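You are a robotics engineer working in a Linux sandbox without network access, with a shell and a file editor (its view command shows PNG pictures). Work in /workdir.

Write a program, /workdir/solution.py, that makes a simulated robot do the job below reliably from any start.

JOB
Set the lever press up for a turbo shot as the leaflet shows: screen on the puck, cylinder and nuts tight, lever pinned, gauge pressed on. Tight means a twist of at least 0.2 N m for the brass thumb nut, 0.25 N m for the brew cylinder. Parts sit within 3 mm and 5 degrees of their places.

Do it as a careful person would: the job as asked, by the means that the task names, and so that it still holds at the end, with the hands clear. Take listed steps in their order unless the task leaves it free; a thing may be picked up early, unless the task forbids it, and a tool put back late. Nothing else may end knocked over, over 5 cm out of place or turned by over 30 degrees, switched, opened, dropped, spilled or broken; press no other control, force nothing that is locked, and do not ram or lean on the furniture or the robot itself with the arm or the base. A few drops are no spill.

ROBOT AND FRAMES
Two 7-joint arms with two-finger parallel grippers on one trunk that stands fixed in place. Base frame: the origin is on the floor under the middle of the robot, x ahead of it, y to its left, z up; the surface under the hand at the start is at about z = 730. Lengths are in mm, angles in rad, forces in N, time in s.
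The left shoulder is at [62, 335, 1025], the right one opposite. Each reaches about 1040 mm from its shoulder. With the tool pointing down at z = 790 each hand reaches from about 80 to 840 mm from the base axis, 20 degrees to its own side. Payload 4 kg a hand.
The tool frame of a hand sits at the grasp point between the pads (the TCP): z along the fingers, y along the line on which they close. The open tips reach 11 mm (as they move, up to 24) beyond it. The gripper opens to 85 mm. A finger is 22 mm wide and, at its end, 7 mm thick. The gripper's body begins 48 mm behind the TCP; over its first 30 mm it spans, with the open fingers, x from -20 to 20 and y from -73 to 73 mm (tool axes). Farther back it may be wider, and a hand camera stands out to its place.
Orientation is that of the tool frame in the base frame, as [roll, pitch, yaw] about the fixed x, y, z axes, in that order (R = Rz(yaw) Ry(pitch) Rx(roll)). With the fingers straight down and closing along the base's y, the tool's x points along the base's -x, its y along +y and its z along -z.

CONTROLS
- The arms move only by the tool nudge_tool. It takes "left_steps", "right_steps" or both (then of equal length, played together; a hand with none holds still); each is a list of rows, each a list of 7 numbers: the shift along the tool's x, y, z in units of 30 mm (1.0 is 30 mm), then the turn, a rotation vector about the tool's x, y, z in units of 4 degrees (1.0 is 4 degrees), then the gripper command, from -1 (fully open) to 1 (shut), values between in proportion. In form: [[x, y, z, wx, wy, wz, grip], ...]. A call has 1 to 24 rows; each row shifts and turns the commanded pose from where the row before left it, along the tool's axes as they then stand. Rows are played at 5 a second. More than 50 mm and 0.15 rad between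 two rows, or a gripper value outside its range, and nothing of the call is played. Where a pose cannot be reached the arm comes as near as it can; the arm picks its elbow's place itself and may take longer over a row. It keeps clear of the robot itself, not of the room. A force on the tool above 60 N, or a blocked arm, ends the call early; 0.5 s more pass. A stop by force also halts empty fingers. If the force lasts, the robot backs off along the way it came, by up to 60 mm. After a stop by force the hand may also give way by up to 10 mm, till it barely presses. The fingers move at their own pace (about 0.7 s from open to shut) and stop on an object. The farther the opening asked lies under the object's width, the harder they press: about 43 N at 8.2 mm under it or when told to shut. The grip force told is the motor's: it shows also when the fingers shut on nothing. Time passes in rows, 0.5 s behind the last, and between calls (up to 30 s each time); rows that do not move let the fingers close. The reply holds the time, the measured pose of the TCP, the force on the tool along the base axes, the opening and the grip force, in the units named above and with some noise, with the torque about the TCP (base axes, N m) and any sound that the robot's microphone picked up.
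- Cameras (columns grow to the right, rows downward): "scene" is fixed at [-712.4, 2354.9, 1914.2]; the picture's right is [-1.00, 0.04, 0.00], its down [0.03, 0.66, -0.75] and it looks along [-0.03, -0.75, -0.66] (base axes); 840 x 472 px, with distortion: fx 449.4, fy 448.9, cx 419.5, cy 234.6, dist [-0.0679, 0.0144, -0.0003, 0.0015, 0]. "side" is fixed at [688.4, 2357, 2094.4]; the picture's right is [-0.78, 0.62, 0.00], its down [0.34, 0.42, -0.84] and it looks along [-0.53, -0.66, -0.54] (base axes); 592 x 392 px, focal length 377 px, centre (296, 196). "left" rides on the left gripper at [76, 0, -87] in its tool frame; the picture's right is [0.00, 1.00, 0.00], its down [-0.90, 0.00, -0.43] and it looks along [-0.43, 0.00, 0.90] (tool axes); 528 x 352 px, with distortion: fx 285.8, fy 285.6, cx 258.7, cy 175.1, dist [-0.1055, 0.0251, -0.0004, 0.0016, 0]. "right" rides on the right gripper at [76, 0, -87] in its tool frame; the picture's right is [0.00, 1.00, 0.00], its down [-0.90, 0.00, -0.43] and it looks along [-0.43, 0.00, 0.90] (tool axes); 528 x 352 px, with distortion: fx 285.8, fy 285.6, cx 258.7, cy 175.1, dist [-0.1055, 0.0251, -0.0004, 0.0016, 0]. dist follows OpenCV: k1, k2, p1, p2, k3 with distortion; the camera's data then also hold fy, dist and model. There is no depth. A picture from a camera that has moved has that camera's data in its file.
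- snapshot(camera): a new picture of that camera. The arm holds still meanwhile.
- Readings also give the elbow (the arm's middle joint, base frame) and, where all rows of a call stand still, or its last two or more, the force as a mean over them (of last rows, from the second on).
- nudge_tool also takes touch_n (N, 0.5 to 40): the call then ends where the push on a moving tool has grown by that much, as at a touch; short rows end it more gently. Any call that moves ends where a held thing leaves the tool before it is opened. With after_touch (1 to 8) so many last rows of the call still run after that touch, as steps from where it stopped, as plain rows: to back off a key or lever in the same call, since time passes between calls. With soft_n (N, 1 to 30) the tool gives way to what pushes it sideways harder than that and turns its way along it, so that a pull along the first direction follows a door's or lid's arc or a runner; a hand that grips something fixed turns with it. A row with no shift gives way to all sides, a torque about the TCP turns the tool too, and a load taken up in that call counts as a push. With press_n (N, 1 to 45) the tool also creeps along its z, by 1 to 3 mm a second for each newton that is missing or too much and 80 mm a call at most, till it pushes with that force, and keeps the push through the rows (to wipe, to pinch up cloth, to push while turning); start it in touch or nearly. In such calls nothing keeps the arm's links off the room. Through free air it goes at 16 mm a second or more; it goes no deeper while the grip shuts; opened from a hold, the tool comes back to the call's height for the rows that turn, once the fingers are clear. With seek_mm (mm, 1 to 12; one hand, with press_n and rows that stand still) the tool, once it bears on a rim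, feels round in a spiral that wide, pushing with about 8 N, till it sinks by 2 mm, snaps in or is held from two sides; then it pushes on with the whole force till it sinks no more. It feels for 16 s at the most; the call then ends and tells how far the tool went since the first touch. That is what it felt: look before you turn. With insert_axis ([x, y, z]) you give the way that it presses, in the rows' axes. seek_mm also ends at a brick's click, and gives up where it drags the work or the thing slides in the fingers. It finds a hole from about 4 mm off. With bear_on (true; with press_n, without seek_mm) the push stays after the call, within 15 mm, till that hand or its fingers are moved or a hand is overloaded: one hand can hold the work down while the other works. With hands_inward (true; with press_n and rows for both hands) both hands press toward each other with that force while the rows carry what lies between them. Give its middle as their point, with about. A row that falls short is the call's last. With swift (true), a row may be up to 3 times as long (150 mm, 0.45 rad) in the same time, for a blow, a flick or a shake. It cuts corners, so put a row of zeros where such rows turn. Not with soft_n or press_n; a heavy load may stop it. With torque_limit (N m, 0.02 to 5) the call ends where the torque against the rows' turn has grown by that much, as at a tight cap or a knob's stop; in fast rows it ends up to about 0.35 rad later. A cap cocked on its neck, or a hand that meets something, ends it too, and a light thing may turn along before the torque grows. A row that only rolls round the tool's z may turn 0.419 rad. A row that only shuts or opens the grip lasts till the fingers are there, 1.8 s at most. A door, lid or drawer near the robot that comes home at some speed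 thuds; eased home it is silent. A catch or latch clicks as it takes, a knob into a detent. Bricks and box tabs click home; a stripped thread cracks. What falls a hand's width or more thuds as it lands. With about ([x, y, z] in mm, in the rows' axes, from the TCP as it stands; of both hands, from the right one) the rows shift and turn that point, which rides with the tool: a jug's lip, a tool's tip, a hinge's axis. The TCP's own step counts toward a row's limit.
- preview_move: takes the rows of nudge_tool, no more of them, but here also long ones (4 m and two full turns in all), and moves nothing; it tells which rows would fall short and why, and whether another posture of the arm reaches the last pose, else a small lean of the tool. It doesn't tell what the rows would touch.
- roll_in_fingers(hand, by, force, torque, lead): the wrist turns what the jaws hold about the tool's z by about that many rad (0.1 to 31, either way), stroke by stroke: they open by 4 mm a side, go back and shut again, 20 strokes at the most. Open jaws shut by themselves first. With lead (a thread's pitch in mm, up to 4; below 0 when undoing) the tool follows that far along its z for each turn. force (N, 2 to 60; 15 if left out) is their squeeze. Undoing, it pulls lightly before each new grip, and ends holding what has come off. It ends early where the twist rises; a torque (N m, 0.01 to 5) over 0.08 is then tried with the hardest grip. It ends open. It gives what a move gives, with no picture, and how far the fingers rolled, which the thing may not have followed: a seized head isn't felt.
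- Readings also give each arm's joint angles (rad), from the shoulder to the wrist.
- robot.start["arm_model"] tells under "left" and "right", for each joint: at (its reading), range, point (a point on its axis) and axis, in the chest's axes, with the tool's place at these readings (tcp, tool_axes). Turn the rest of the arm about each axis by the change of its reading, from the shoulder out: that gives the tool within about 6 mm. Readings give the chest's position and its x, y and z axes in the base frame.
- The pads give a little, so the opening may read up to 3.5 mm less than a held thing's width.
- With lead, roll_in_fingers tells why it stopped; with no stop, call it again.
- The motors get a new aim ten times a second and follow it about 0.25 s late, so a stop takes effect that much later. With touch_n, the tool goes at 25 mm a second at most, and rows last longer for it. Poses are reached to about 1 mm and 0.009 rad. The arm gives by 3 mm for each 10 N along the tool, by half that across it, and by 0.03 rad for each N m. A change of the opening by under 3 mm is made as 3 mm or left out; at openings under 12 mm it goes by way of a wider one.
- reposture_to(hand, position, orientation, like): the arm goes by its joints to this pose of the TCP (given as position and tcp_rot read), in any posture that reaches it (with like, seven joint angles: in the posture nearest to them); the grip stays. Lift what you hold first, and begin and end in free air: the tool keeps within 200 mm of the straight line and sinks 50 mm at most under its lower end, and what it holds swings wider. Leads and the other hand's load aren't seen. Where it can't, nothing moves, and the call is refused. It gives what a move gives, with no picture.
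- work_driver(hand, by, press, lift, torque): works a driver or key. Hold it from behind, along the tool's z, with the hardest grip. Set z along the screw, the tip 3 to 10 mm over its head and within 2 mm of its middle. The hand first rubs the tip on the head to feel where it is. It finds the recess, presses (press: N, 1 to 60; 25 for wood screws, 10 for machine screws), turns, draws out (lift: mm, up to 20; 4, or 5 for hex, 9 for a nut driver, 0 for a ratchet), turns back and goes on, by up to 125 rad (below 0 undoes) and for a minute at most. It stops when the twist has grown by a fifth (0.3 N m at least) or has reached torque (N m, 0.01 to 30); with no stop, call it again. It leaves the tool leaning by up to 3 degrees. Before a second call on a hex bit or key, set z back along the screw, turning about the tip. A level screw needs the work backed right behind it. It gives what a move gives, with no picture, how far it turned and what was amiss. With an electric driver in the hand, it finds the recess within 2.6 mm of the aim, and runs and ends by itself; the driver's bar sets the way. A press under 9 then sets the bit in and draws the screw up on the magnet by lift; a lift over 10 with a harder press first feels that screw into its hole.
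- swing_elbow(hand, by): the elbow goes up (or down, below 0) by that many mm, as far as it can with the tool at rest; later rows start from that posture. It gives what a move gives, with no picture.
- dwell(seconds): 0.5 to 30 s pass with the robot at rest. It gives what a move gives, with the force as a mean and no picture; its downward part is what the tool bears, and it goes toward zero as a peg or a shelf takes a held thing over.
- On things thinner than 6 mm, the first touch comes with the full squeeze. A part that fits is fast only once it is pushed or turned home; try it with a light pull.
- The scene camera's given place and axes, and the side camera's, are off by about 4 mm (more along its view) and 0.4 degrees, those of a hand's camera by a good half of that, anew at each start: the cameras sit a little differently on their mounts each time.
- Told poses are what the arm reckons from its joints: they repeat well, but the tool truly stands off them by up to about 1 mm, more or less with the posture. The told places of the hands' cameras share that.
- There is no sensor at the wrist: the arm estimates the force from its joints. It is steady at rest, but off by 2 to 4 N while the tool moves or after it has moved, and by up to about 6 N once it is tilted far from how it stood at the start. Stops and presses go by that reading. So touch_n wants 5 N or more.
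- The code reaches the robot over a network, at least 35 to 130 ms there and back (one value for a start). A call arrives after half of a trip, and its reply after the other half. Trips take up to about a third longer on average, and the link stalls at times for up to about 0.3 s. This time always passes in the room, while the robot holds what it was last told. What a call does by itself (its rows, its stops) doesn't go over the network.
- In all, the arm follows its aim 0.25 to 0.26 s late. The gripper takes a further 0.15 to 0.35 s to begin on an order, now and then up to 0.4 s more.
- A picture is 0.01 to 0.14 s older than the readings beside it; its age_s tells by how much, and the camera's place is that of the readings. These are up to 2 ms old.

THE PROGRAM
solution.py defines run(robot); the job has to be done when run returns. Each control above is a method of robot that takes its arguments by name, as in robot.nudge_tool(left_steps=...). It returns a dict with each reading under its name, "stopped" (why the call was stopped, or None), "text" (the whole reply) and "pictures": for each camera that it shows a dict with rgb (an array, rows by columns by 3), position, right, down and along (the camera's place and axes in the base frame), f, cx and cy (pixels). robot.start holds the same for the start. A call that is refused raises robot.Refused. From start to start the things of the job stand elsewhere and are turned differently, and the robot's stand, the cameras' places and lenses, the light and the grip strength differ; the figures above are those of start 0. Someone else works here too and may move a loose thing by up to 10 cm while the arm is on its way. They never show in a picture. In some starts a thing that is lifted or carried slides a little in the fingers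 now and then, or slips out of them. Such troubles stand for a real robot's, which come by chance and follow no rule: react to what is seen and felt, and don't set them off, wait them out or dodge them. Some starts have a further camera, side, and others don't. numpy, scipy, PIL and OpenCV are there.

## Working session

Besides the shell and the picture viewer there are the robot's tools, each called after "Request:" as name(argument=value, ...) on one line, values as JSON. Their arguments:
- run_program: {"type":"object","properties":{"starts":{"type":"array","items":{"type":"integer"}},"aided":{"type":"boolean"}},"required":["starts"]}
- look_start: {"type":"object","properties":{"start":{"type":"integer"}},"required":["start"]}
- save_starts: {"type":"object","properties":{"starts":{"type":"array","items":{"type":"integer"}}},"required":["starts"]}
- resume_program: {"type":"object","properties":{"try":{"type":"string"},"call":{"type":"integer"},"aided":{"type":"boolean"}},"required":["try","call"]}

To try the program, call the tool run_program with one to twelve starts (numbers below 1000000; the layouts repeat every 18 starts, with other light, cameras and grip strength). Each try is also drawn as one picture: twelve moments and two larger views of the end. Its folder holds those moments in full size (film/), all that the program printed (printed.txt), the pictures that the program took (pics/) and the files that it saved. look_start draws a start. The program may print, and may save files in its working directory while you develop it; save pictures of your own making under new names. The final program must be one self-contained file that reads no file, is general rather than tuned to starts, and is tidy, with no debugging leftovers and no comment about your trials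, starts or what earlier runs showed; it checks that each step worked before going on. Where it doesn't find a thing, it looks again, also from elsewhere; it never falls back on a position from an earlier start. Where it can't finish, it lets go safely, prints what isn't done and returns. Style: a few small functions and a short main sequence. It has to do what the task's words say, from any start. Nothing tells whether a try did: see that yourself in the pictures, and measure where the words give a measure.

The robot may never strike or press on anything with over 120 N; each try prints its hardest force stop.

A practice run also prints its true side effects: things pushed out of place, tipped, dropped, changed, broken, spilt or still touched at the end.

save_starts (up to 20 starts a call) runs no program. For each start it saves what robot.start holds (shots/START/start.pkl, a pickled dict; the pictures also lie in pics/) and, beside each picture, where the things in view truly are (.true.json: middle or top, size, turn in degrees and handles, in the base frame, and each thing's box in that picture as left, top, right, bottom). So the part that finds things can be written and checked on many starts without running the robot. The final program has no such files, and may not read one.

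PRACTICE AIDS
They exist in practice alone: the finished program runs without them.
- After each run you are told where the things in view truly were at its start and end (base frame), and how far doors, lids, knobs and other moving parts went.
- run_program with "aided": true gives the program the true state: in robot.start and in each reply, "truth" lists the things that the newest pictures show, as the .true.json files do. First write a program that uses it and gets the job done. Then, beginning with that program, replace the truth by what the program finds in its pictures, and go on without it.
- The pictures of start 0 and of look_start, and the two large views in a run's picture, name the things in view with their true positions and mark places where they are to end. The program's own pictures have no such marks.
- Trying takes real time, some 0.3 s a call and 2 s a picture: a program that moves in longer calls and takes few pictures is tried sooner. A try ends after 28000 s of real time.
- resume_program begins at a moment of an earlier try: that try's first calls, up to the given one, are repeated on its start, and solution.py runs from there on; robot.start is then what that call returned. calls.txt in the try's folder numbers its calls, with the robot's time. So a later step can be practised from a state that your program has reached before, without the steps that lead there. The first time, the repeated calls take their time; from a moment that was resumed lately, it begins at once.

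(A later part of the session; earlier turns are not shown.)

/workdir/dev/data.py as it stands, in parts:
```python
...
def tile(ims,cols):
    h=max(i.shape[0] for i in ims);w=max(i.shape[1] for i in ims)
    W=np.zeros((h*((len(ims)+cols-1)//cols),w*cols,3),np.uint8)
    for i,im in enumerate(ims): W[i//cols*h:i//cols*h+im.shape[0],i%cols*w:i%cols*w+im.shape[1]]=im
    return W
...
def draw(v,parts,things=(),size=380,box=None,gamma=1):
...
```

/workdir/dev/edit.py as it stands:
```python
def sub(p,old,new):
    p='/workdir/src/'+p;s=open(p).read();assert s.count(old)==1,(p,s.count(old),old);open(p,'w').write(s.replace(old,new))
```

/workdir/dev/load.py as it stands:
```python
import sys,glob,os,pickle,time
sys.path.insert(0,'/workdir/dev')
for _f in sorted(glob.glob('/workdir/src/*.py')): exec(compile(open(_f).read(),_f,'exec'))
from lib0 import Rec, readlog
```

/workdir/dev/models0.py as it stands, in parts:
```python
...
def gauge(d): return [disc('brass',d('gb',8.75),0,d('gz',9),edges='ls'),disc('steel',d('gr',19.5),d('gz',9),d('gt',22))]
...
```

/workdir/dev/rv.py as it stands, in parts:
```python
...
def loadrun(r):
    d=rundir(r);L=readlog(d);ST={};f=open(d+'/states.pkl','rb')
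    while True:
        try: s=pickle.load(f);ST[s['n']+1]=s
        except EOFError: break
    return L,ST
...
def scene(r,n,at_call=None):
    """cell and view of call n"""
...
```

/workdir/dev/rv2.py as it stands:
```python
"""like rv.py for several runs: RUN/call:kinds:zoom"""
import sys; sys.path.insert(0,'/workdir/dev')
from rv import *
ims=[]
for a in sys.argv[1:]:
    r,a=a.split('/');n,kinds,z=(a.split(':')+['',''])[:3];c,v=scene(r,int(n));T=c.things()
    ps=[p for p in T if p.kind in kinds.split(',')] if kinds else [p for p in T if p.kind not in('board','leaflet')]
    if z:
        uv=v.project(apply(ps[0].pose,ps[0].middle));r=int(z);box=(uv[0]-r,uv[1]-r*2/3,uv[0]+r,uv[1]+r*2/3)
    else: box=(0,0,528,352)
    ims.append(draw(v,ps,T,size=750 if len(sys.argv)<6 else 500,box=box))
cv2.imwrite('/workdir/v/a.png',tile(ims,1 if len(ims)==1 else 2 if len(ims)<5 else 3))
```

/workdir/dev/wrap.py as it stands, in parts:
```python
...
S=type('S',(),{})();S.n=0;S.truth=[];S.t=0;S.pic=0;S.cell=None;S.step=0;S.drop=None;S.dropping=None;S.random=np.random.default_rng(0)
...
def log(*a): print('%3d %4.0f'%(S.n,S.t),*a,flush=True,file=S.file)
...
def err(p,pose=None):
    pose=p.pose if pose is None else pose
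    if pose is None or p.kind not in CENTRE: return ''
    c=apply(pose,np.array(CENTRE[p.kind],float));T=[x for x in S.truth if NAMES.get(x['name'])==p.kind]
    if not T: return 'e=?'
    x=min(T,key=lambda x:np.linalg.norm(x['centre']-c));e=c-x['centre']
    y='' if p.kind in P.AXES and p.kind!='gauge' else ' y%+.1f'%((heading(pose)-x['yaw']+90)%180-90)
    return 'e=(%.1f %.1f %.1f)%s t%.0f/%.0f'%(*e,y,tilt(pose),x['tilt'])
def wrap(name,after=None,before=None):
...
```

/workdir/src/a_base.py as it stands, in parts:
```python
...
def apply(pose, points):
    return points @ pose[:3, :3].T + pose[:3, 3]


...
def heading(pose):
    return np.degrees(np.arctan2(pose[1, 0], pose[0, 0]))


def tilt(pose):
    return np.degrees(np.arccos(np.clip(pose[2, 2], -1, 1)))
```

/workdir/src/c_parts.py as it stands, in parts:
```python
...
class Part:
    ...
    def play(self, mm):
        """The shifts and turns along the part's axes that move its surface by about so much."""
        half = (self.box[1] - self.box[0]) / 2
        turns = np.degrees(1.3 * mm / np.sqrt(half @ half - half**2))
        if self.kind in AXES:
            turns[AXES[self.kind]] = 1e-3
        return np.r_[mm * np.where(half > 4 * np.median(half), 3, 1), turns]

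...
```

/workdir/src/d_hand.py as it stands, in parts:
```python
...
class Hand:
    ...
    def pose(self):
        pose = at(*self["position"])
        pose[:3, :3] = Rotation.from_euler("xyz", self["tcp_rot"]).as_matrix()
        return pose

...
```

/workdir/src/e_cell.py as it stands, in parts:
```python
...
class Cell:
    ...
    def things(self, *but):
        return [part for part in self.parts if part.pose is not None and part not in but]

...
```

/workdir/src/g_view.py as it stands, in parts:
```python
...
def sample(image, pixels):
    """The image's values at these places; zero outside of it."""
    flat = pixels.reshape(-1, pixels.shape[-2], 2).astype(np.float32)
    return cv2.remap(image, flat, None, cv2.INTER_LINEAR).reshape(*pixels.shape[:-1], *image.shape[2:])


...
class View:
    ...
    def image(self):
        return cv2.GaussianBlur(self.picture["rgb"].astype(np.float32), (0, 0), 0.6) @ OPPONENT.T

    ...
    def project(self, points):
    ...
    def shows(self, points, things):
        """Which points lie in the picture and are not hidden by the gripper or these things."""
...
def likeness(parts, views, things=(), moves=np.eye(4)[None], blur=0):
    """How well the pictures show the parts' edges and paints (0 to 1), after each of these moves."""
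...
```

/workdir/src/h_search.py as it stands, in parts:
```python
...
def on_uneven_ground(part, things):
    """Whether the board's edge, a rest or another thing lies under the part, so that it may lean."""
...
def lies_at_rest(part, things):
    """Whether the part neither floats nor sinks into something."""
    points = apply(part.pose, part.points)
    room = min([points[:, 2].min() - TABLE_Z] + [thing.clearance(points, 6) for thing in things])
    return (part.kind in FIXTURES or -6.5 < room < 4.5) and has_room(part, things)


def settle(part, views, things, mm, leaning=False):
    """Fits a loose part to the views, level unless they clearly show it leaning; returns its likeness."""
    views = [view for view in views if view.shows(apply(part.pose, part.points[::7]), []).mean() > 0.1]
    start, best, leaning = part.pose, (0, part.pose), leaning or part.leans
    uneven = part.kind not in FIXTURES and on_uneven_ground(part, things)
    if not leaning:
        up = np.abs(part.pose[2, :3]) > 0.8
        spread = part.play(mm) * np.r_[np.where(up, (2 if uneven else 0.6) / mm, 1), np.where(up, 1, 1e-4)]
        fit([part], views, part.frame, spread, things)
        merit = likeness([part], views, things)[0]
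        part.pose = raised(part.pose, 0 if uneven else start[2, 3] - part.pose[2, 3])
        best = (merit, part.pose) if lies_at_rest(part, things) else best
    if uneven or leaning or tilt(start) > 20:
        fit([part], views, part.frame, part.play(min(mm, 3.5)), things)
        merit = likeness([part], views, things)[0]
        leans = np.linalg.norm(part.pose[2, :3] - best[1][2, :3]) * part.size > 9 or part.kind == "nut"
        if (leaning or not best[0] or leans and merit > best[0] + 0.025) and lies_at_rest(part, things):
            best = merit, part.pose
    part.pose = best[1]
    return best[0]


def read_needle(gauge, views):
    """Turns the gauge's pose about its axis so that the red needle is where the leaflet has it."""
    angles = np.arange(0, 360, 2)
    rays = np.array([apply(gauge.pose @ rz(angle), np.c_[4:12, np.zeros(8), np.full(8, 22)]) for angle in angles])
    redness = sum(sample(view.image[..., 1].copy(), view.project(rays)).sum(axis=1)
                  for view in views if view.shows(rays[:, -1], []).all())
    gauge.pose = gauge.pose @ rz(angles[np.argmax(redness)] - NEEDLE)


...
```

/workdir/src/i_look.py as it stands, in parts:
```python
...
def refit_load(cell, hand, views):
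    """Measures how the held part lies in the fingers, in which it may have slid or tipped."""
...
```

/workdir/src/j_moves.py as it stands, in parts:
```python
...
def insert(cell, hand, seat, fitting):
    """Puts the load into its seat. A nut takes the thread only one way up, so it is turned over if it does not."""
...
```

```bash
cd /workdir; for r in runs/044_start{65,83,79,86,99,179}; do echo $r; awk '/===== 18/,/===== 19/' $r/log.txt | cut -c1-150 | head -14; done
```

```text
runs/044_start65
507 1133 ===== 18 install gauge pics 94 cpu 150
508 1137 plan gauge right cost 0.36 lean 0 cpu 0.1
512 1142 examine gauge m=0.72 d=1.4/2.0 e=(-0.1 0.4 0.7) y+1.0 t0/0
516 1150 took w=40.0
519 1157 load m=0.54 d= [ 0.2 -0.2  0. ] [0.1 0.1 2. ] e=(0.2 -0.2 0.5) y-0.8 t0/0
519 1157 press True m=0.52 d= [ 0.5 -1.6  0. ] 0.4 piston e=(1.6 -0.5 0.0) t0/0 cpu 0.5
521 1163 advance left=-0.1 xyz [-0.8  0.3 -0.1] F [-1. -0.  2.]
527 1172 push 20 {} moved [-0.2  1.  -0.9]
528 1173 push 30 {} moved [-0.3  0.  -0.3]
529 1174    HEARD snap
529 1174 push 38 {} moved [ 0.1  0.  -1. ]
532 1177 press True m=0.55 d= [-0.4  0.5  0. ] 0.2 base e=(0.7 0.1 -0.5) y-0.4 t0/0 cpu 0.6
532 1177 misfit gauge 1.2mm 0.5deg m=0.62 [-1.1  0.4  0.2] seat e=(0.2 0.0 1.5) y-1.4 t0/0
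532 1177 ===== 19 recover pics 98 cpu 153
runs/044_start83
486 1105 ===== 18 install gauge pics 90 cpu 125
488 1113 plan gauge right cost 0.36 lean 0 cpu 0.1
492 1119 examine gauge m=0.74 d=0.4/0.0 e=(0.2 0.3 2.2) y+1.0 t0/0
496 1128 took w=40.0
499 1135 load m=0.55 d= [ 0.2 -0.1  0.2] [-0.   0.3  2. ] e=(-1.0 -0.5 2.2) y-0.5 t0/0
499 1135 press True m=0.56 d= [0.4 0.1 0. ] 0.8 piston e=(0.3 -0.7 0.0) t0/0 cpu 0.6
501 1141 advance left=1.3 xyz [-0.5  0.1  1.3] F [-0.  0.  3.]
507 1151    HEARD snap
507 1151 push 20 {} moved [-0.2  0.5 -1.4]
510 1154 press True m=0.61 d= [-0.2  0.8  0. ] -0.1 base e=(-1.5 -0.8 -0.5) y-0.5 t0/0 cpu 0.5
510 1154 misfit gauge 1.5mm 2.3deg m=0.57 [-0.9 -0.2  1.1] seat e=(0.0 0.1 1.5) y-0.5 t0/0
510 1154 ===== 19 recover pics 94 cpu 127
runs/044_start79
600 1340 ===== 18 install gauge pics 120 cpu 241
602 1347 plan gauge right cost 0.16 lean 0 cpu 0.1
606 1352 examine gauge m=0.64 d=0.3/2.0 e=(1.2 -0.5 1.8) y-0.0 t0/0
610 1360 took w=39.1
612 1366 load m=0.58 d= [ 0.3 -0.   0.3] [-0.   0.5  0. ] e=(0.6 1.1 1.1) y-1.1 t0/0
612 1366 press True m=0.51 d= [-1.1  0.9  0. ] 0.0 piston e=(-0.6 -0.7 0.0) t0/0 cpu 0.8
614 1371 advance left=0.9 xyz [0.6 0.6 0.9] F [-1.  2.  2.]
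620 1381 push 20 {} moved [ 0.3  0.6 -0.8]
621 1382    HEARD snap
621 1382 push 30 {} moved [-0.1 -0.3 -1. ]
624 1385 press True m=0.53 d= [ 0.7 -0.3  0. ] 0.1 base e=(-1.4 0.1 -0.5) y+0.3 t0/0 cpu 0.8
624 1385 misfit gauge 1.4mm 1.1deg m=0.73 [ 0.2  1.3 -0.6] seat e=(0.1 -1.0 1.5) y-0.7 t0/0
624 1385 ===== 19 recover pics 124 cpu 244
runs/044_start86
457 1066 ===== 18 install gauge pics 89 cpu 134
459 1072 plan gauge right cost 0.20 lean 0 cpu 0.1
463 1077 examine gauge m=0.63 d=0.8/4.0 e=(0.1 -0.4 -0.0) y+0.0 t0/0
467 1085 took w=39.6
469 1090 load m=0.55 d= [-0.1 -0.1 -0.4] [ 0.  0. -0.] e=(-0.6 0.4 0.2) y+0.0 t0/0
469 1090 press True m=0.56 d= [-0.1 -0.4  0. ] 0.2 piston e=(-0.4 0.8 0.0) t0/0 cpu 0.6
471 1096 advance left=-0.5 xyz [ 0.3 -0.1 -0.5] F [-1. -1.  1.]
477 1105 push 20 {} moved [ 0.5  0.4 -1.5]
478 1106    HEARD snap
478 1106 push 30 {} moved [-0.7  0.  -1.2]
481 1110 press True m=0.54 d= [0.1 0.7 0. ] 0.1 base e=(-0.8 0.7 -0.5) y-0.4 t0/0 cpu 0.6
481 1110 misfit gauge 1.5mm 1.3deg m=0.68 [ 0.9 -0.9 -0.8] seat e=(-0.3 0.5 1.5) y+0.6 t0/0
481 1110 ===== 19 recover pics 93 cpu 136
runs/044_start99
478 1184 ===== 18 install gauge pics 92 cpu 162
479 1190 plan gauge right cost 3.80 lean 15 cpu 0.5
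483 1196 examine gauge m=0.67 d=1.1/2.0 e=(0.9 0.5 -0.2) y-4.0 t0/5
487 1205 took w=40.4
490 1212 load m=0.53 d= [ 0.5 -0.1 -0.1] [-0.  -0.1 -0. ] e=(-0.7 0.8 0.2) y-3.8 t0/5
490 1212 press True m=0.58 d= [-0.4 -0.7  0. ] 0.6 piston e=(-0.4 0.6 0.0) t0/0 cpu 0.5
492 1218 advance left=1.1 xyz [-0.2  0.9  1.1] F [ 0. -2.  0.]
498 1227 push 20 {} moved [ 0.7  0.5 -0.5]
499 1228    HEARD snap
499 1228 push 30 {} moved [ 0.   0.2 -0.9]
502 1232 press True m=0.61 d= [-0.5 -0.2  0. ] -0.0 base e=(-1.4 0.1 -0.5) y-0.2 t0/0 cpu 0.7
502 1232 misfit gauge 1.3mm 2.8deg m=0.63 [ 0.1 -1.  -0.8] seat e=(-0.9 0.4 1.5) y-5.2 t0/0
502 1232 ===== 19 recover pics 96 cpu 165
runs/044_start179
455 1027 ===== 18 install gauge pics 86 cpu 114
456 1032 plan gauge right cost 1.85 lean 15 cpu 0.3
460 1036 examine gauge m=0.63 d=0.3/6.0 e=(0.4 -0.8 0.6) y+3.0 t0/5
464 1045 took w=40.2
466 1050 load m=0.54 d= [0.4 0.1 0. ] [-0.  -0.3  0. ] e=(0.7 -0.5 0.6) y+2.5 t1/5
466 1050 press True m=0.48 d= [0.2 1.  0. ] 0.5 piston e=(-0.5 -0.4 0.0) t0/0 cpu 0.6
468 1056 advance left=1.1 xyz [ 1.6 -0.5  1.1] F [ 1. -1. -0.]
474 1065 push 20 {} moved [ 0.7  0.5 -0.7]
475 1066    HEARD snap
475 1066 push 30 {} moved [-0.3 -0.1 -0.9]
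478 1069 press True m=0.58 d= [-0.1  0.   0. ] 0.1 base e=(-1.1 1.0 -0.5) y+0.0 t0/0 cpu 0.6
478 1069 misfit gauge 0.8mm 0.9deg m=0.68 [ 0.7  0.2 -0.4] seat e=(-0.6 -0.3 1.5) y+3.0 t0/0
478 1069 ===== 19 recover pics 90 cpu 117
```

```bash
cd /workdir; ulimit -v 3000000; timeout 200 python3 dev/rv2.py 044_start99/490:-:0 2>&1 | tail -1; cat > /tmp/g.py <<'E'
import sys; sys.path.insert(0,'/workdir/dev')
from rv import *
ims=[]
for r,n in [('044_start99',490),('044_start179',466),('044_start65',519),('044_start99',483),('044_start179',478),('044_start86',469)]:
    c,v=scene(r,n);p=c['gauge']
    uv=v.project(apply(p.pose,np.array([0,0,22.])));k=55
    ims.append(draw(v,[],[],size=420,box=(uv[0]-k,uv[1]-k,uv[0]+k,uv[1]+k)))
cv2.imwrite('/workdir/v/a.png',tile(ims,3))
E
timeout 200 python3 /tmp/g.py
```

```text
IndexError: list index out of range
```

View /workdir/v/a.png

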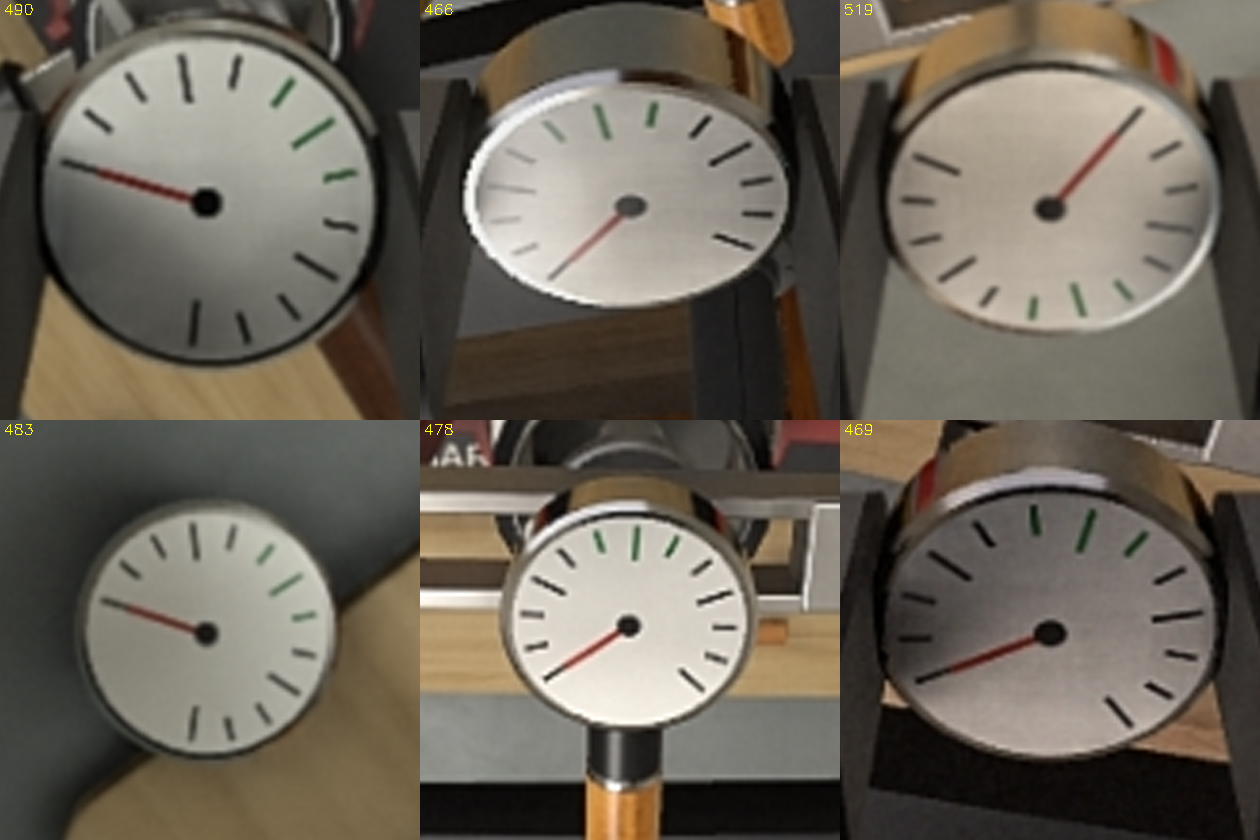

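```bash
cd /workdir
cat > /tmp/e.py <<'E'
import sys; sys.path.insert(0,'/workdir/dev')
from edit import sub
sub('h_search.py','''    angles = np.arange(0, 360, 2)
    rays = np.array([apply(gauge.pose @ rz(angle), np.c_[4:12, np.zeros(8), np.full(8, 22)]) for angle in angles])
    redness = sum(sample(view.image[..., 1].copy(), view.project(rays)).sum(axis=1)
                  for view in views if view.shows(rays[:, -1], []).all())
    gauge.pose = gauge.pose @ rz(angles[np.argmax(redness)] - NEEDLE)
''','''    abreast = np.array([[(out, aside, 22) for out in np.arange(0, 15, 0.5)] for aside in np.arange(-2, 2.1, 0.2)])
    lines = np.array([apply(gauge.pose @ rz(angle), abreast) for angle in range(360)])
    merit = sum(sample(view.picture["rgb"] @ np.float32([1, -2, 0]), view.project(lines)).sum(axis=2).max(axis=1)
                for view in views if view.shows(lines[:, 0, -1], []).all())
    gauge.pose = gauge.pose @ rz(np.argmax(merit) - NEEDLE)
''')
E
python3 /tmp/e.py; cat > /tmp/g.py <<'E'
import sys,re; sys.path.insert(0,'/workdir/dev')
from rv import *
import load
for d in sorted(glob.glob('/workdir/runs/04[234]_start*/log.txt')):
    r=d.split('/')[3];t=open(d).read()
    if '===== 18' not in t: continue
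    t=t[t.index('===== 18'):]
    out=[]
    for l in t.split('\n'):
        if ' load ' in l or 'examine gauge' in l or 'misfit gauge' in l:
            n=int(l.split()[0]);c,v=scene(r,n);p=c['gauge']
            if 'load' in l: refit_load(c,v.hand,[v])
            else: fit([p],[v],p.frame,p.play(1.5),c.things(p));read_needle(p,[v])
            x=[x for x in (v.truth or []) if 'gauge' in x['name']]
            if x: out.append('%s %+.1f'%(l.split()[2],(heading(p.pose)-x[0]['yaw']+90)%180-90))
    print(r,out)
E
ulimit -v 3000000; timeout 500 python3 /tmp/g.py
```

```text
042_start63 ['examine +0.0', 'load -1.2', 'examine +0.9', 'load -0.2', 'misfit -0.3']
042_start64 ['examine +1.0', 'load +0.2', 'misfit -0.9']
042_start66 ['examine +0.0', 'load +0.3', 'misfit +0.5']
042_start67 ['examine +1.0', 'load -0.5', 'misfit -0.3']
042_start68 ['examine +1.1', 'load +0.0', 'misfit +1.4']
042_start69 ['examine +0.0', 'load +0.1', 'misfit +0.1']
042_start70 ['examine +1.0', 'load +0.1', 'examine +0.2', 'load +0.1', 'examine +0.2', 'load +0.2', 'examine -0.8', 'load +0.2', 'examine +1.2', 'load +1.1', 'examine +0.2', 'load +0.4', 'examine +1.2', 'load +1.2', 'examine +0.2', 'load +0.3', 'examine +2.2', 'load +1.3', 'examine +0.2', 'load +0.4', 'examine +0.2', 'load -0.9', 'examine -0.8', 'load +0.1', 'examine +1.2', 'load +0.2', 'examine +0.2', 'load +0.2', 'examine -0.8', 'load +0.4', 'examine +0.2', 'load -0.9', 'examine +0.2', 'load +0.0', 'examine +0.2', 'load +1.3', 'examine +0.2', 'load +0.5', 'examine +0.2', 'load -0.8', 'examine +1.2', 'load +1.4', 'examine -2.9', 'load +1.2', 'examine +0.2', 'load +1.2', 'examine +1.2', 'load +0.1', 'examine +0.2', 'load +0.2', 'examine -0.8', 'load +1.1', 'examine +0.2', 'load +1.0', 'examine +1.2', 'load +0.0', 'examine +0.2', 'load +0.8',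 'examine +0.2', 'load +0.0', 'examine -2.8', 'load -0.1', 'examine +1.2', 'load +0.2', 'examine +2.2', 'load +0.2', 'examine +0.1', 'load +0.0', 'examine +0.2', 'load +0.1', 'examine +1.2', 'load +0.3']
044_start179 ['examine -0.1', 'load +2.5', 'misfit +0.9']
044_start65 ['examine -0.0', 'load -0.8', 'misfit +0.4']
044_start75 ['load -0.0']
044_start79 ['examine +3.0', 'load -1.1', 'misfit -0.8']
044_start81 ['load +0.0', 'load +0.0']
044_start83 ['examine -0.0', 'load +0.5', 'misfit +0.5']
044_start86 ['examine -1.0', 'load +0.0', 'misfit +1.5']
044_start99 ['examine -1.0', 'load +0.2', 'misfit -1.1']
```

```bash
cd /workdir; grep -h "examine lever\|study lever\|lever is not" runs/04[234]_start*/log.txt | cut -c1-120 | awk '{print}' | head -70; awk '/===== 17/,/===== 18/' runs/044_start99/log.txt | cut -c1-170 | head -40
```

```text
415  943 examine lever m=0.65 d=1.4/7.4 e=(-0.3 1.6 -0.8) y-0.2 t23/158
477 1114 examine lever m=0.63 d=1.2/0.1 e=(-1.2 1.9 -0.2) y-0.0 t0/180
399  917 examine lever m=0.62 d=1.1/0.1 e=(-0.2 1.3 -0.1) y-0.1 t0/0
422  988 examine lever m=0.62 d=0.4/0.0 e=(-0.3 0.7 0.9) y-0.2 t0/0
440 1028 examine lever m=0.60 d=1.5/0.1 e=(1.6 0.5 1.0) y+0.2 t0/0
461  992 examine lever m=0.68 d=1.1/0.1 e=(0.4 0.1 0.8) y+0.2 t6/6
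473 1056 examine lever m=0.61 d=1.2/0.1 e=(0.9 0.8 1.0) y+0.0 t0/0
501 1129 examine lever m=0.64 d=2.7/0.5 e=(-0.2 0.1 -0.2) y+0.5 t0/0
442 1010 examine lever m=0.63 d=1.2/0.1 e=(0.3 0.4 -0.1) y+0.6 t0/0
430  963 examine lever m=0.61 d=0.4/0.2 e=(0.2 1.6 0.2) y+0.0 t0/0
481 1082 examine lever m=0.61 d=1.9/0.1 e=(0.4 1.0 0.8) y+0.1 t0/0
391  922 examine lever m=0.66 d=1.4/1.5 e=(-0.1 2.9 0.4) y+0.2 t29/150
Trouble: the lever is not as it was thought to lie.
438 1016 study lever [ 477. -274.  751.] True m=0.65 [ 477. -274.  751.] e=(-0.8 1.1 -0.2) y+0.4 t0/180 true [(479, -275
451 1058 examine lever m=0.60 d=0.3/0.0 e=(-0.5 0.9 -0.2) y+0.4 t0/180
498 1172 examine lever m=0.64 d=2.6/0.1 e=(-0.2 0.1 -0.2) y+0.3 t0/180
587 1385 examine lever m=0.65 d=1.1/0.0 e=(0.4 -0.0 -0.2) y+0.3 t0/180
634 1506 examine lever m=0.64 d=1.8/0.3 e=(-0.3 -0.2 -0.2) y+0.6 t0/180
684 1637 examine lever m=0.64 d=1.1/0.1 e=(0.4 -0.4 -0.2) y+0.5 t0/180
733 1761 examine lever m=0.65 d=0.5/0.2 e=(0.1 0.3 -0.2) y+0.6 t0/180
784 1891 examine lever m=0.64 d=1.9/0.1 e=(0.5 -0.2 -0.2) y+0.4 t0/180
573 1276 examine lever m=0.64 d=0.7/0.1 e=(0.6 1.1 -0.3) y+0.5 t0/0
397  893 study lever [ 710. -120.  741.] True m=0.60 [ 711. -120.  740.] e=(-0.7 0.8 -0.9) y-0.2 t10/158 true [(712, -12
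401  926 examine lever m=0.58 d=3.8/10.2 e=(-2.4 1.1 -4.4) y+0.1 t2/158
442 1021 examine lever m=0.45 d=1.1/0.1 e=(-1.3 -0.1 -0.2) y+1.2 t0/158
491 1135 study lever [ 478. -140.  751.] True m=0.51 [ 478. -140.  751.] e=(-2.1 1.0 -0.2) y+1.0 t0/158 true [(481, -142
523 1214 examine lever m=0.44 d=1.5/0.0 e=(-0.8 0.1 -0.2) y+1.0 t0/158
552 1281 study lever [ 478. -140.  751.] True m=0.50 [ 478. -141.  751.] e=(-1.8 0.6 -0.2) y+0.5 t0/158 true [(480, -142
565 1323 examine lever m=0.47 d=0.8/0.1 e=(-1.0 0.5 -0.2) y+0.6 t0/158
614 1430 study lever [ 478. -140.  751.] True m=0.50 [ 478. -141.  751.] e=(-1.9 0.4 -0.2) y+1.0 t0/158 true [(480, -142
618 1464 examine lever m=0.51 d=1.4/0.2 e=(-1.1 1.5 -0.2) y+0.8 t0/158
640 1519 study lever [ 477. -141.  751.] True m=0.51 [ 477. -142.  751.] e=(-1.5 0.4 -0.2) y+0.9 t0/158 true [(479, -143
644 1555 examine lever m=0.45 d=0.5/0.1 e=(-0.9 0.4 -0.2) y+0.9 t0/158
686 1651 study lever [ 476. -142.  751.] True m=0.52 [ 476. -142.  751.] e=(-2.1 0.1 -0.2) y+0.4 t0/158 true [(479, -143
690 1686 examine lever m=0.53 d=1.2/0.0 e=(-1.5 1.1 -0.2) y+0.4 t0/158
712 1730 study lever [ 479. -142.  751.] True m=0.61 [ 479. -142.  751.] e=(-0.5 1.4 -0.2) y-0.2 t0/180 true [(480, -144
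716 1765 examine lever m=0.65 d=1.1/0.1 e=(-0.2 2.4 -0.2) y-0.1 t0/180
740 1812 examine lever m=0.61 d=1.2/0.1 e=(-0.3 1.7 -0.2) y-0.0 t0/180
786 1918 examine lever m=0.61 d=2.4/0.3 e=(-0.5 0.8 -0.2) y-0.3 t0/180
454 1040 examine lever m=0.65 d=0.3/7.0 e=(-0.7 1.1 -0.4) y-0.2 t1/0
432 1009 examine lever m=0.68 d=4.9/3.4 e=(0.1 -0.2 -3.6) y-0.0 t6/6
375  896 examine lever m=0.60 d=3.9/12.9 e=(-1.7 2.0 -3.4) y+0.2 t2/158
395  946 study lever [ 711. -119.  740.] True m=0.63 [ 711. -119.  740.] e=(-0.9 1.8 -1.0) y-0.1 t10/158 true [(712, -12
399  978 examine lever m=0.61 d=1.9/13.1 e=(0.1 2.0 0.6) y-0.2 t23/158
404  996 examine lever m=0.62 d=0.5/1.3 e=(0.2 1.7 0.8) y-0.2 t24/158
449 1106 examine lever m=0.63 d=0.8/0.3 e=(0.2 1.6 -0.2) y+0.2 t0/180
370  876 ===== 17 hinge_lever pics 66 cpu 91
371  880 hinge lever right [100.  -0.  17.] 0.9 pin cost 0.3 lean 30 room 56 cpu 1.8
371  880 improvise lever tilt 14 ('right', np.float64(4.8), 22, 'lean 1->14') cpu 6
375  896 examine lever m=0.60 d=3.9/12.9 e=(-1.7 2.0 -3.4) y+0.2 t2/158
376  898    SHORT ['right hand out of reach, approached as far as the arm can: row 2 (row 2: the arm is stretched; short by 7.0 mm and 0.087 rad)']
379  907    SHORT ['right hand out of reach, approached as far as the arm can: row 5 (row 5: joint 6 at its end (1 is at the shoulder); short by 6.0 mm and 0.0 rad)']
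Trouble: the right hand did not arrive (None).
380  908 hinge lever right [100.  -0.  17.] 0.9 pin cost 0.3 lean 30 room 56 cpu 1.7
380  908 improvise lever tilt 2 None cpu 4
Trouble: no hand can take the lever as it lies.
387  925 find 5s missing [] [('lever', 711, -119, 740, 12)] true [[(712, -122, 741, 158)]]
395  946 study lever [ 711. -119.  740.] True m=0.63 [ 711. -119.  740.] e=(-0.9 1.8 -1.0) y-0.1 t10/158 true [(712, -122, 741, 158)] cpu 21
395  946 hinge lever right [100.  -0.  17.] 0.9 pin cost 0.3 lean 30 room 56 cpu 1.6
395  946 improvise lever tilt 10 ('right', np.float64(5.5), 22, 'lean 1->11') cpu 4
399  978 examine lever m=0.61 d=1.9/13.1 e=(0.1 2.0 0.6) y-0.2 t23/158
Trouble: there is no room to grip the lever.
400  983 hinge lever right [100.  -0.  17.] 0.9 pin cost 0.3 lean 30 room 56 cpu 1.5
400  983 improvise lever tilt 23 ('right', np.float64(4.9), 22, 'lean 2->21') cpu 5
404  996 examine lever m=0.62 d=0.5/1.3 e=(0.2 1.7 0.8) y-0.2 t24/158
408 1004 took w=20.8
410 1009 load m=0.51 d= [ 0.1 -0.3  0.2] [-0.2 -0.4  0.2] e=(-0.4 1.2 0.4) y-0.4 t1/174
412 1014 advance left=0.5 xyz [0.3 0.6 0.5] F [ 2. -1.  1.]
416 1023 set down lever [ 479. -140.  751.] cpu 1
416 1023 plan lever right cost 2.89 lean 30 cpu 6.0
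416 1023 improvise pin tilt 0 ('left', np.float64(2.7), 42, 'lean 6->6') cpu 6
420 1035 examine pin m=0.45 d=1.1/0.5 e=(-0.3 -1.0 -0.2) t0/0
424 1043 took w=42.0
427 1054 load m=0.46 d= [-0.4  0.1 -0.1] [-0.1 -0.   0.1] e=(-0.2 -1.0 0.1) t0/0
429 1058 advance left=-0.1 xyz [ 0.  -0.4 -0.1] F [ 1. -1.  2.]
433 1068 set down pin [409. 158. 748.] cpu 1
433 1068 plan pin left cost 2.58 lean 30 cpu 8.1
437 1074 examine pin m=0.48 d=0.4/0.3 e=(-0.1 -0.6 -0.2) t0/0
441 1082 took w=15.6
442 1087 plan lever right cost 2.89 lean 30 cpu 0.0
449 1106 examine lever m=0.63 d=0.8/0.3 e=(0.2 1.6 -0.2) y+0.2 t0/180
453 1113 took w=22.4
455 1117 load m=0.44 d= [-0.2  0.1 -0.1] [0.2 0.3 0.3] e=(-0.3 2.0 0.1) y+0.3 t0/180
455 1117 press True m=0.55 d= [0.1 2.1 0. ] -0.8 bridge e=(-0.0 1.4 -0.4) y-1.0 t0/0 cpu 0.4
457 1123 advance left=0.3 xyz [ 0.  -0.6  0.3] F [1. 2. 1.]
460 1134 view True el 50
```

```bash
cd /workdir; cat > /tmp/e.py <<'E'
import sys; sys.path.insert(0,'/workdir/dev')
from edit import sub
sub('h_search.py','''    if uneven or leaning or tilt(start) > 20:
        fit([part], views, part.frame, part.play(min(mm, 3.5)), things)
        merit = likeness([part], views, things)[0]
        leans = np.linalg.norm(part.pose[2, :3] - best[1][2, :3]) * part.size > 9 or part.kind == "nut"
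        if (leaning or not best[0] or leans and merit > best[0] + 0.025) and lies_at_rest(part, things):
            best = merit, part.pose
''','''    rolled = [part.pose @ rx(roll) for roll in (-18, 18) if part.kind == "lever"]
    for part.pose in [part.pose] * bool(uneven or leaning or tilt(start) > 20) + rolled:
        fit([part], views, part.frame, part.play(min(mm, 3.5)), things)
        merit = likeness([part], views, things)[0]
        leans = np.linalg.norm(part.pose[2, :3] - best[1][2, :3]) * part.size > 9 or part.kind == "nut"
        if (not best[0] or leans and merit > best[0] + 0.025) and lies_at_rest(part, things):
            best = merit, part.pose
''')
E
python3 /tmp/e.py; cat > /tmp/g.py <<'E'
import sys,re,time; sys.path.insert(0,'/workdir/dev')
from rv import *
import load,wrap
for d in sorted(glob.glob('/workdir/runs/04[24]_start*/log.txt')):
    r=d.split('/')[3];t=open(d).read()
    L=t.split('\n');k=0
    for l in L:
        if 'examine lever' in l and k<4:
            k+=1
            n=int(l.split()[0]);LL,ST=loadrun(r)
            ns=[i for i in range(n-3,n+1) if LL[i][0]=='snapshot']
            c,v=scene(r,n);V=[scene(r,i)[1] for i in ns]
            for x in V: x.hand=v.hand
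            p=c['lever'];t0=time.time();m=settle(p,V,c.things(p),2.5);wrap.S.truth=v.truth
            print(r,l[:90],'| new m=%.2f'%m,wrap.err(p),'%.1fs'%(time.time()-t0))
E
ulimit -v 3000000; timeout 550 python3 /tmp/g.py
```

```text
042_start63 415  943 examine lever m=0.65 d=1.4/7.4 e=(-0.3 1.6 -0.8) y-0.2 t23/158 | new m=0.65 e=(-0.3 1.6 -0.8) y-0.2 t23/158 0.6s
042_start63 477 1114 examine lever m=0.63 d=1.2/0.1 e=(-1.2 1.9 -0.2) y-0.0 t0/180 | new m=0.63 e=(-1.2 1.9 -0.2) y-0.0 t0/180 0.7s
042_start64 399  917 examine lever m=0.62 d=1.1/0.1 e=(-0.2 1.3 -0.1) y-0.1 t0/0 | new m=0.62 e=(-0.2 1.3 -0.1) y-0.1 t0/0 0.9s
042_start66 422  988 examine lever m=0.62 d=0.4/0.0 e=(-0.3 0.7 0.9) y-0.2 t0/0 | new m=0.62 e=(-0.3 0.7 0.9) y-0.2 t0/0 0.9s
042_start67 440 1028 examine lever m=0.60 d=1.5/0.1 e=(1.6 0.5 1.0) y+0.2 t0/0 | new m=0.60 e=(1.6 0.5 1.0) y+0.2 t0/0 1.0s
042_start68 461  992 examine lever m=0.68 d=1.1/0.1 e=(0.4 0.1 0.8) y+0.2 t6/6 | new m=0.68 e=(0.4 0.1 0.8) y+0.2 t6/6 0.9s
042_start69 473 1056 examine lever m=0.61 d=1.2/0.1 e=(0.9 0.8 1.0) y+0.0 t0/0 | new m=0.61 e=(0.9 0.8 1.0) y+0.0 t0/0 0.9s
042_start69 501 1129 examine lever m=0.64 d=2.7/0.5 e=(-0.2 0.1 -0.2) y+0.5 t0/0 | new m=0.64 e=(-0.2 0.1 -0.2) y+0.5 t0/0 0.7s
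042_start70 442 1010 examine lever m=0.63 d=1.2/0.1 e=(0.3 0.4 -0.1) y+0.6 t0/0 | new m=0.63 e=(0.3 0.4 -0.1) y+0.6 t0/0 0.9s
044_start179 430  963 examine lever m=0.61 d=0.4/0.2 e=(0.2 1.6 0.2) y+0.0 t0/0 | new m=0.61 e=(0.2 1.6 0.2) y+0.0 t0/0 0.9s
044_start65 481 1082 examine lever m=0.61 d=1.9/0.1 e=(0.4 1.0 0.8) y+0.1 t0/0 | new m=0.61 e=(0.4 1.0 0.8) y+0.1 t0/0 0.9s
044_start75 391  922 examine lever m=0.66 d=1.4/1.5 e=(-0.1 2.9 0.4) y+0.2 t29/150 | new m=0.66 e=(-0.1 2.9 0.4) y+0.2 t29/150 0.7s
044_start75 451 1058 examine lever m=0.60 d=0.3/0.0 e=(-0.5 0.9 -0.2) y+0.4 t0/180 | new m=0.60 e=(-0.5 0.9 -0.2) y+0.4 t0/180 0.7s
044_start75 498 1172 examine lever m=0.64 d=2.6/0.1 e=(-0.2 0.1 -0.2) y+0.3 t0/180 | new m=0.64 e=(-0.2 0.1 -0.2) y+0.3 t0/180 0.7s
044_start75 587 1385 examine lever m=0.65 d=1.1/0.0 e=(0.4 -0.0 -0.2) y+0.3 t0/180 | new m=0.65 e=(0.4 -0.0 -0.2) y+0.3 t0/180 0.7s
044_start79 573 1276 examine lever m=0.64 d=0.7/0.1 e=(0.6 1.1 -0.3) y+0.5 t0/0 | new m=0.64 e=(0.6 1.1 -0.3) y+0.5 t0/0 0.9s
044_start81 401  926 examine lever m=0.58 d=3.8/10.2 e=(-2.4 1.1 -4.4) y+0.1 t2/158 | new m=0.58 e=(-2.4 1.1 -4.4) y+0.1 t2/158 0.9s
044_start81 442 1021 examine lever m=0.45 d=1.1/0.1 e=(-1.3 -0.1 -0.2) y+1.2 t0/158 | new m=0.62 e=(-1.0 1.1 0.1) y+0.3 t22/158 0.7s
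044_start81 523 1214 examine lever m=0.44 d=1.5/0.0 e=(-0.8 0.1 -0.2) y+1.0 t0/158 | new m=0.63 e=(-0.7 1.8 0.3) y+0.0 t23/158 0.7s
044_start81 565 1323 examine lever m=0.47 d=0.8/0.1 e=(-1.0 0.5 -0.2) y+0.6 t0/158 | new m=0.61 e=(-0.4 1.3 0.3) y-0.5 t22/158 0.7s
044_start83 454 1040 examine lever m=0.65 d=0.3/7.0 e=(-0.7 1.1 -0.4) y-0.2 t1/0 | new m=0.65 e=(-0.7 1.1 -0.4) y-0.2 t1/0 0.9s
044_start86 432 1009 examine lever m=0.68 d=4.9/3.4 e=(0.1 -0.2 -3.6) y-0.0 t6/6 | new m=0.68 e=(0.1 -0.2 -3.6) y-0.0 t6/6 0.9s
044_start99 375  896 examine lever m=0.60 d=3.9/12.9 e=(-1.7 2.0 -3.4) y+0.2 t2/158 | new m=0.60 e=(-1.7 2.0 -3.4) y+0.2 t2/158 0.7s
044_start99 399  978 examine lever m=0.61 d=1.9/13.1 e=(0.1 2.0 0.6) y-0.2 t23/158 | new m=0.61 e=(0.1 2.0 0.6) y-0.2 t23/158 0.9s
044_start99 404  996 examine lever m=0.62 d=0.5/1.3 e=(0.2 1.7 0.8) y-0.2 t24/158 | new m=0.62 e=(0.2 1.7 0.8) y-0.2 t24/158 0.7s
044_start99 449 1106 examine lever m=0.63 d=0.8/0.3 e=(0.2 1.6 -0.2) y+0.2 t0/180 | new m=0.63 e=(0.2 1.6 -0.2) y+0.2 t0/180 0.7s
```

```bash
cd /workdir; cat > /tmp/g.py <<'E'
import sys,re,time; sys.path.insert(0,'/workdir/dev')
from rv import *
import load,wrap
for r,n in [('044_start81',401),('044_start99',375),('044_start99',399),('044_start75',391),('044_start75',451)]:
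    LL,ST=loadrun(r)
    ns=[i for i in range(n-3,n+1) if LL[i][0]=='snapshot']
    c,v=scene(r,n);V=[scene(r,i)[1] for i in ns]
    for x in V: x.hand=v.hand
    p=c['lever'];s=p.pose;wrap.S.truth=v.truth;T=c.things(p)
    print(r,n,len(V),'start',wrap.err(p),'uneven',on_uneven_ground(p,T))
    for roll in (0,-18,18,-10,10):
        p.pose=s@rx(roll);fit([p],V,p.frame,p.play(2.5),T)
        print('  ',roll,'m=%.3f'%likeness([p],V,T)[0],wrap.err(p),lies_at_rest(p,T))
E
ulimit -v 3000000; timeout 550 python3 /tmp/g.py; awk '/===== 17/,0' runs/044_start75/log.txt | head -3; timeout 100 python3 dev/rv2.py 044_start75/415:lever 044_start75/414:lever 044_start81/401:lever 044_start81/399:lever
```

```text
044_start81 401 2 start e=(-0.7 0.8 -0.9) y-0.2 t10/158 uneven True
   0 m=0.577 e=(-2.4 1.0 -4.3) y+0.1 t2/158 True
   -18 m=0.556 e=(-1.2 0.3 -1.5) y+0.8 t4/158 True
   18 m=0.568 e=(0.0 0.8 0.1) y-0.3 t24/158 True
   -10 m=0.574 e=(-2.4 1.0 -4.2) y+0.1 t2/158 True
   10 m=0.567 e=(0.0 0.8 0.1) y-0.3 t23/158 True
044_start99 375 2 start e=(-1.5 1.4 0.4) y-0.3 t14/158 uneven True
   0 m=0.602 e=(-1.7 2.0 -3.4) y+0.2 t2/158 True
   -18 m=0.585 e=(-1.3 2.0 -2.0) y+0.5 t3/158 True
   18 m=0.609 e=(0.1 2.1 0.7) y-0.4 t23/158 True
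   -10 m=0.603 e=(-1.7 2.0 -3.3) y+0.2 t2/158 True
   10 m=0.623 e=(-0.0 2.1 0.6) y-0.5 t23/158 True
044_start99 399 2 start e=(-0.9 1.8 -1.0) y-0.1 t10/158 uneven True
   0 m=0.614 e=(0.1 2.0 0.6) y-0.2 t23/158 True
   -18 m=0.561 e=(-2.1 2.1 -3.1) y+0.2 t1/158 True
   18 m=0.608 e=(0.1 2.0 0.5) y-0.3 t24/158 True
   -10 m=0.567 e=(-2.1 2.1 -3.1) y+0.2 t1/158 True
   10 m=0.613 e=(0.1 2.0 0.6) y-0.2 t23/158 True
044_start75 391 2 start e=(-1.2 2.8 -0.5) y+0.3 t31/150 uneven True
   0 m=0.659 e=(-0.1 2.9 0.4) y+0.2 t29/150 True
   -18 m=0.656 e=(0.1 2.4 0.5) y+0.2 t29/150 True
   18 m=0.522 e=(0.3 2.8 -1.4) y-0.6 t10/150 True
   -10 m=0.659 e=(-0.1 2.9 0.4) y+0.2 t29/150 True
   10 m=0.539 e=(1.4 3.2 0.5) y-1.1 t9/150 True
044_start75 451 2 start e=(-0.8 1.1 -0.2) y+0.4 t0/180 uneven False
   0 m=0.586 e=(-0.4 0.9 0.2) y+0.5 t1/180 True
   -18 m=0.542 e=(0.1 0.6 0.7) y+0.7 t8/180 True
   18 m=0.589 e=(-0.5 0.9 0.2) y+0.4 t0/180 True
   -10 m=0.601 e=(-0.4 0.8 0.2) y+0.5 t1/180 True
   10 m=0.588 e=(-0.5 0.9 0.2) y+0.4 t0/180 True
386  903 ===== 17 hinge_lever pics 69 cpu 92
387  908 hinge lever right [100.  -0.  17.] 0.9 pin cost 0.3 lean 30 room 56 cpu 2.2
387  908 improvise lever tilt 31 ('right', np.float64(2.4), 22, 'lean 4->27') cpu 5Traceback (most recent call last):
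  File "/workdir/dev/rv2.py", line 6, in <module>
    r,a=a.split('/');n,kinds,z=(a.split(':')+['',''])[:3];c,v=scene(r,int(n));T=c.things()
                                                              ~~~~~^^^^^^^^^^
  File "/workdir/dev/rv.py", line 24, in scene
    c=Cell(R);st=ST[at_call or n]
                 ~~^^^^^^^^^^^^^^
KeyError: 414
```

```bash
cd /workdir; ulimit -v 3000000; grep -E "^ *(41[1-6]|39[89]|40[01]) " runs/044_start75/calls.txt | cut -c1-80;  timeout 100 python3 dev/rv2.py 044_start75/415:lever 044_start75/413:lever 044_start81/401:lever 044_start81/399:lever
```

```text
398 935.5 s nudge_tool
399 937.8 s nudge_tool
400 939.0 s nudge_tool
401 941.1 s nudge_tool
411 963.2 s nudge_tool
412 966.1 s nudge_tool
413 966.2 s snapshot
414 969.0 s nudge_tool
415 969.0 s snapshot
416 972.2 s nudge_tool
```

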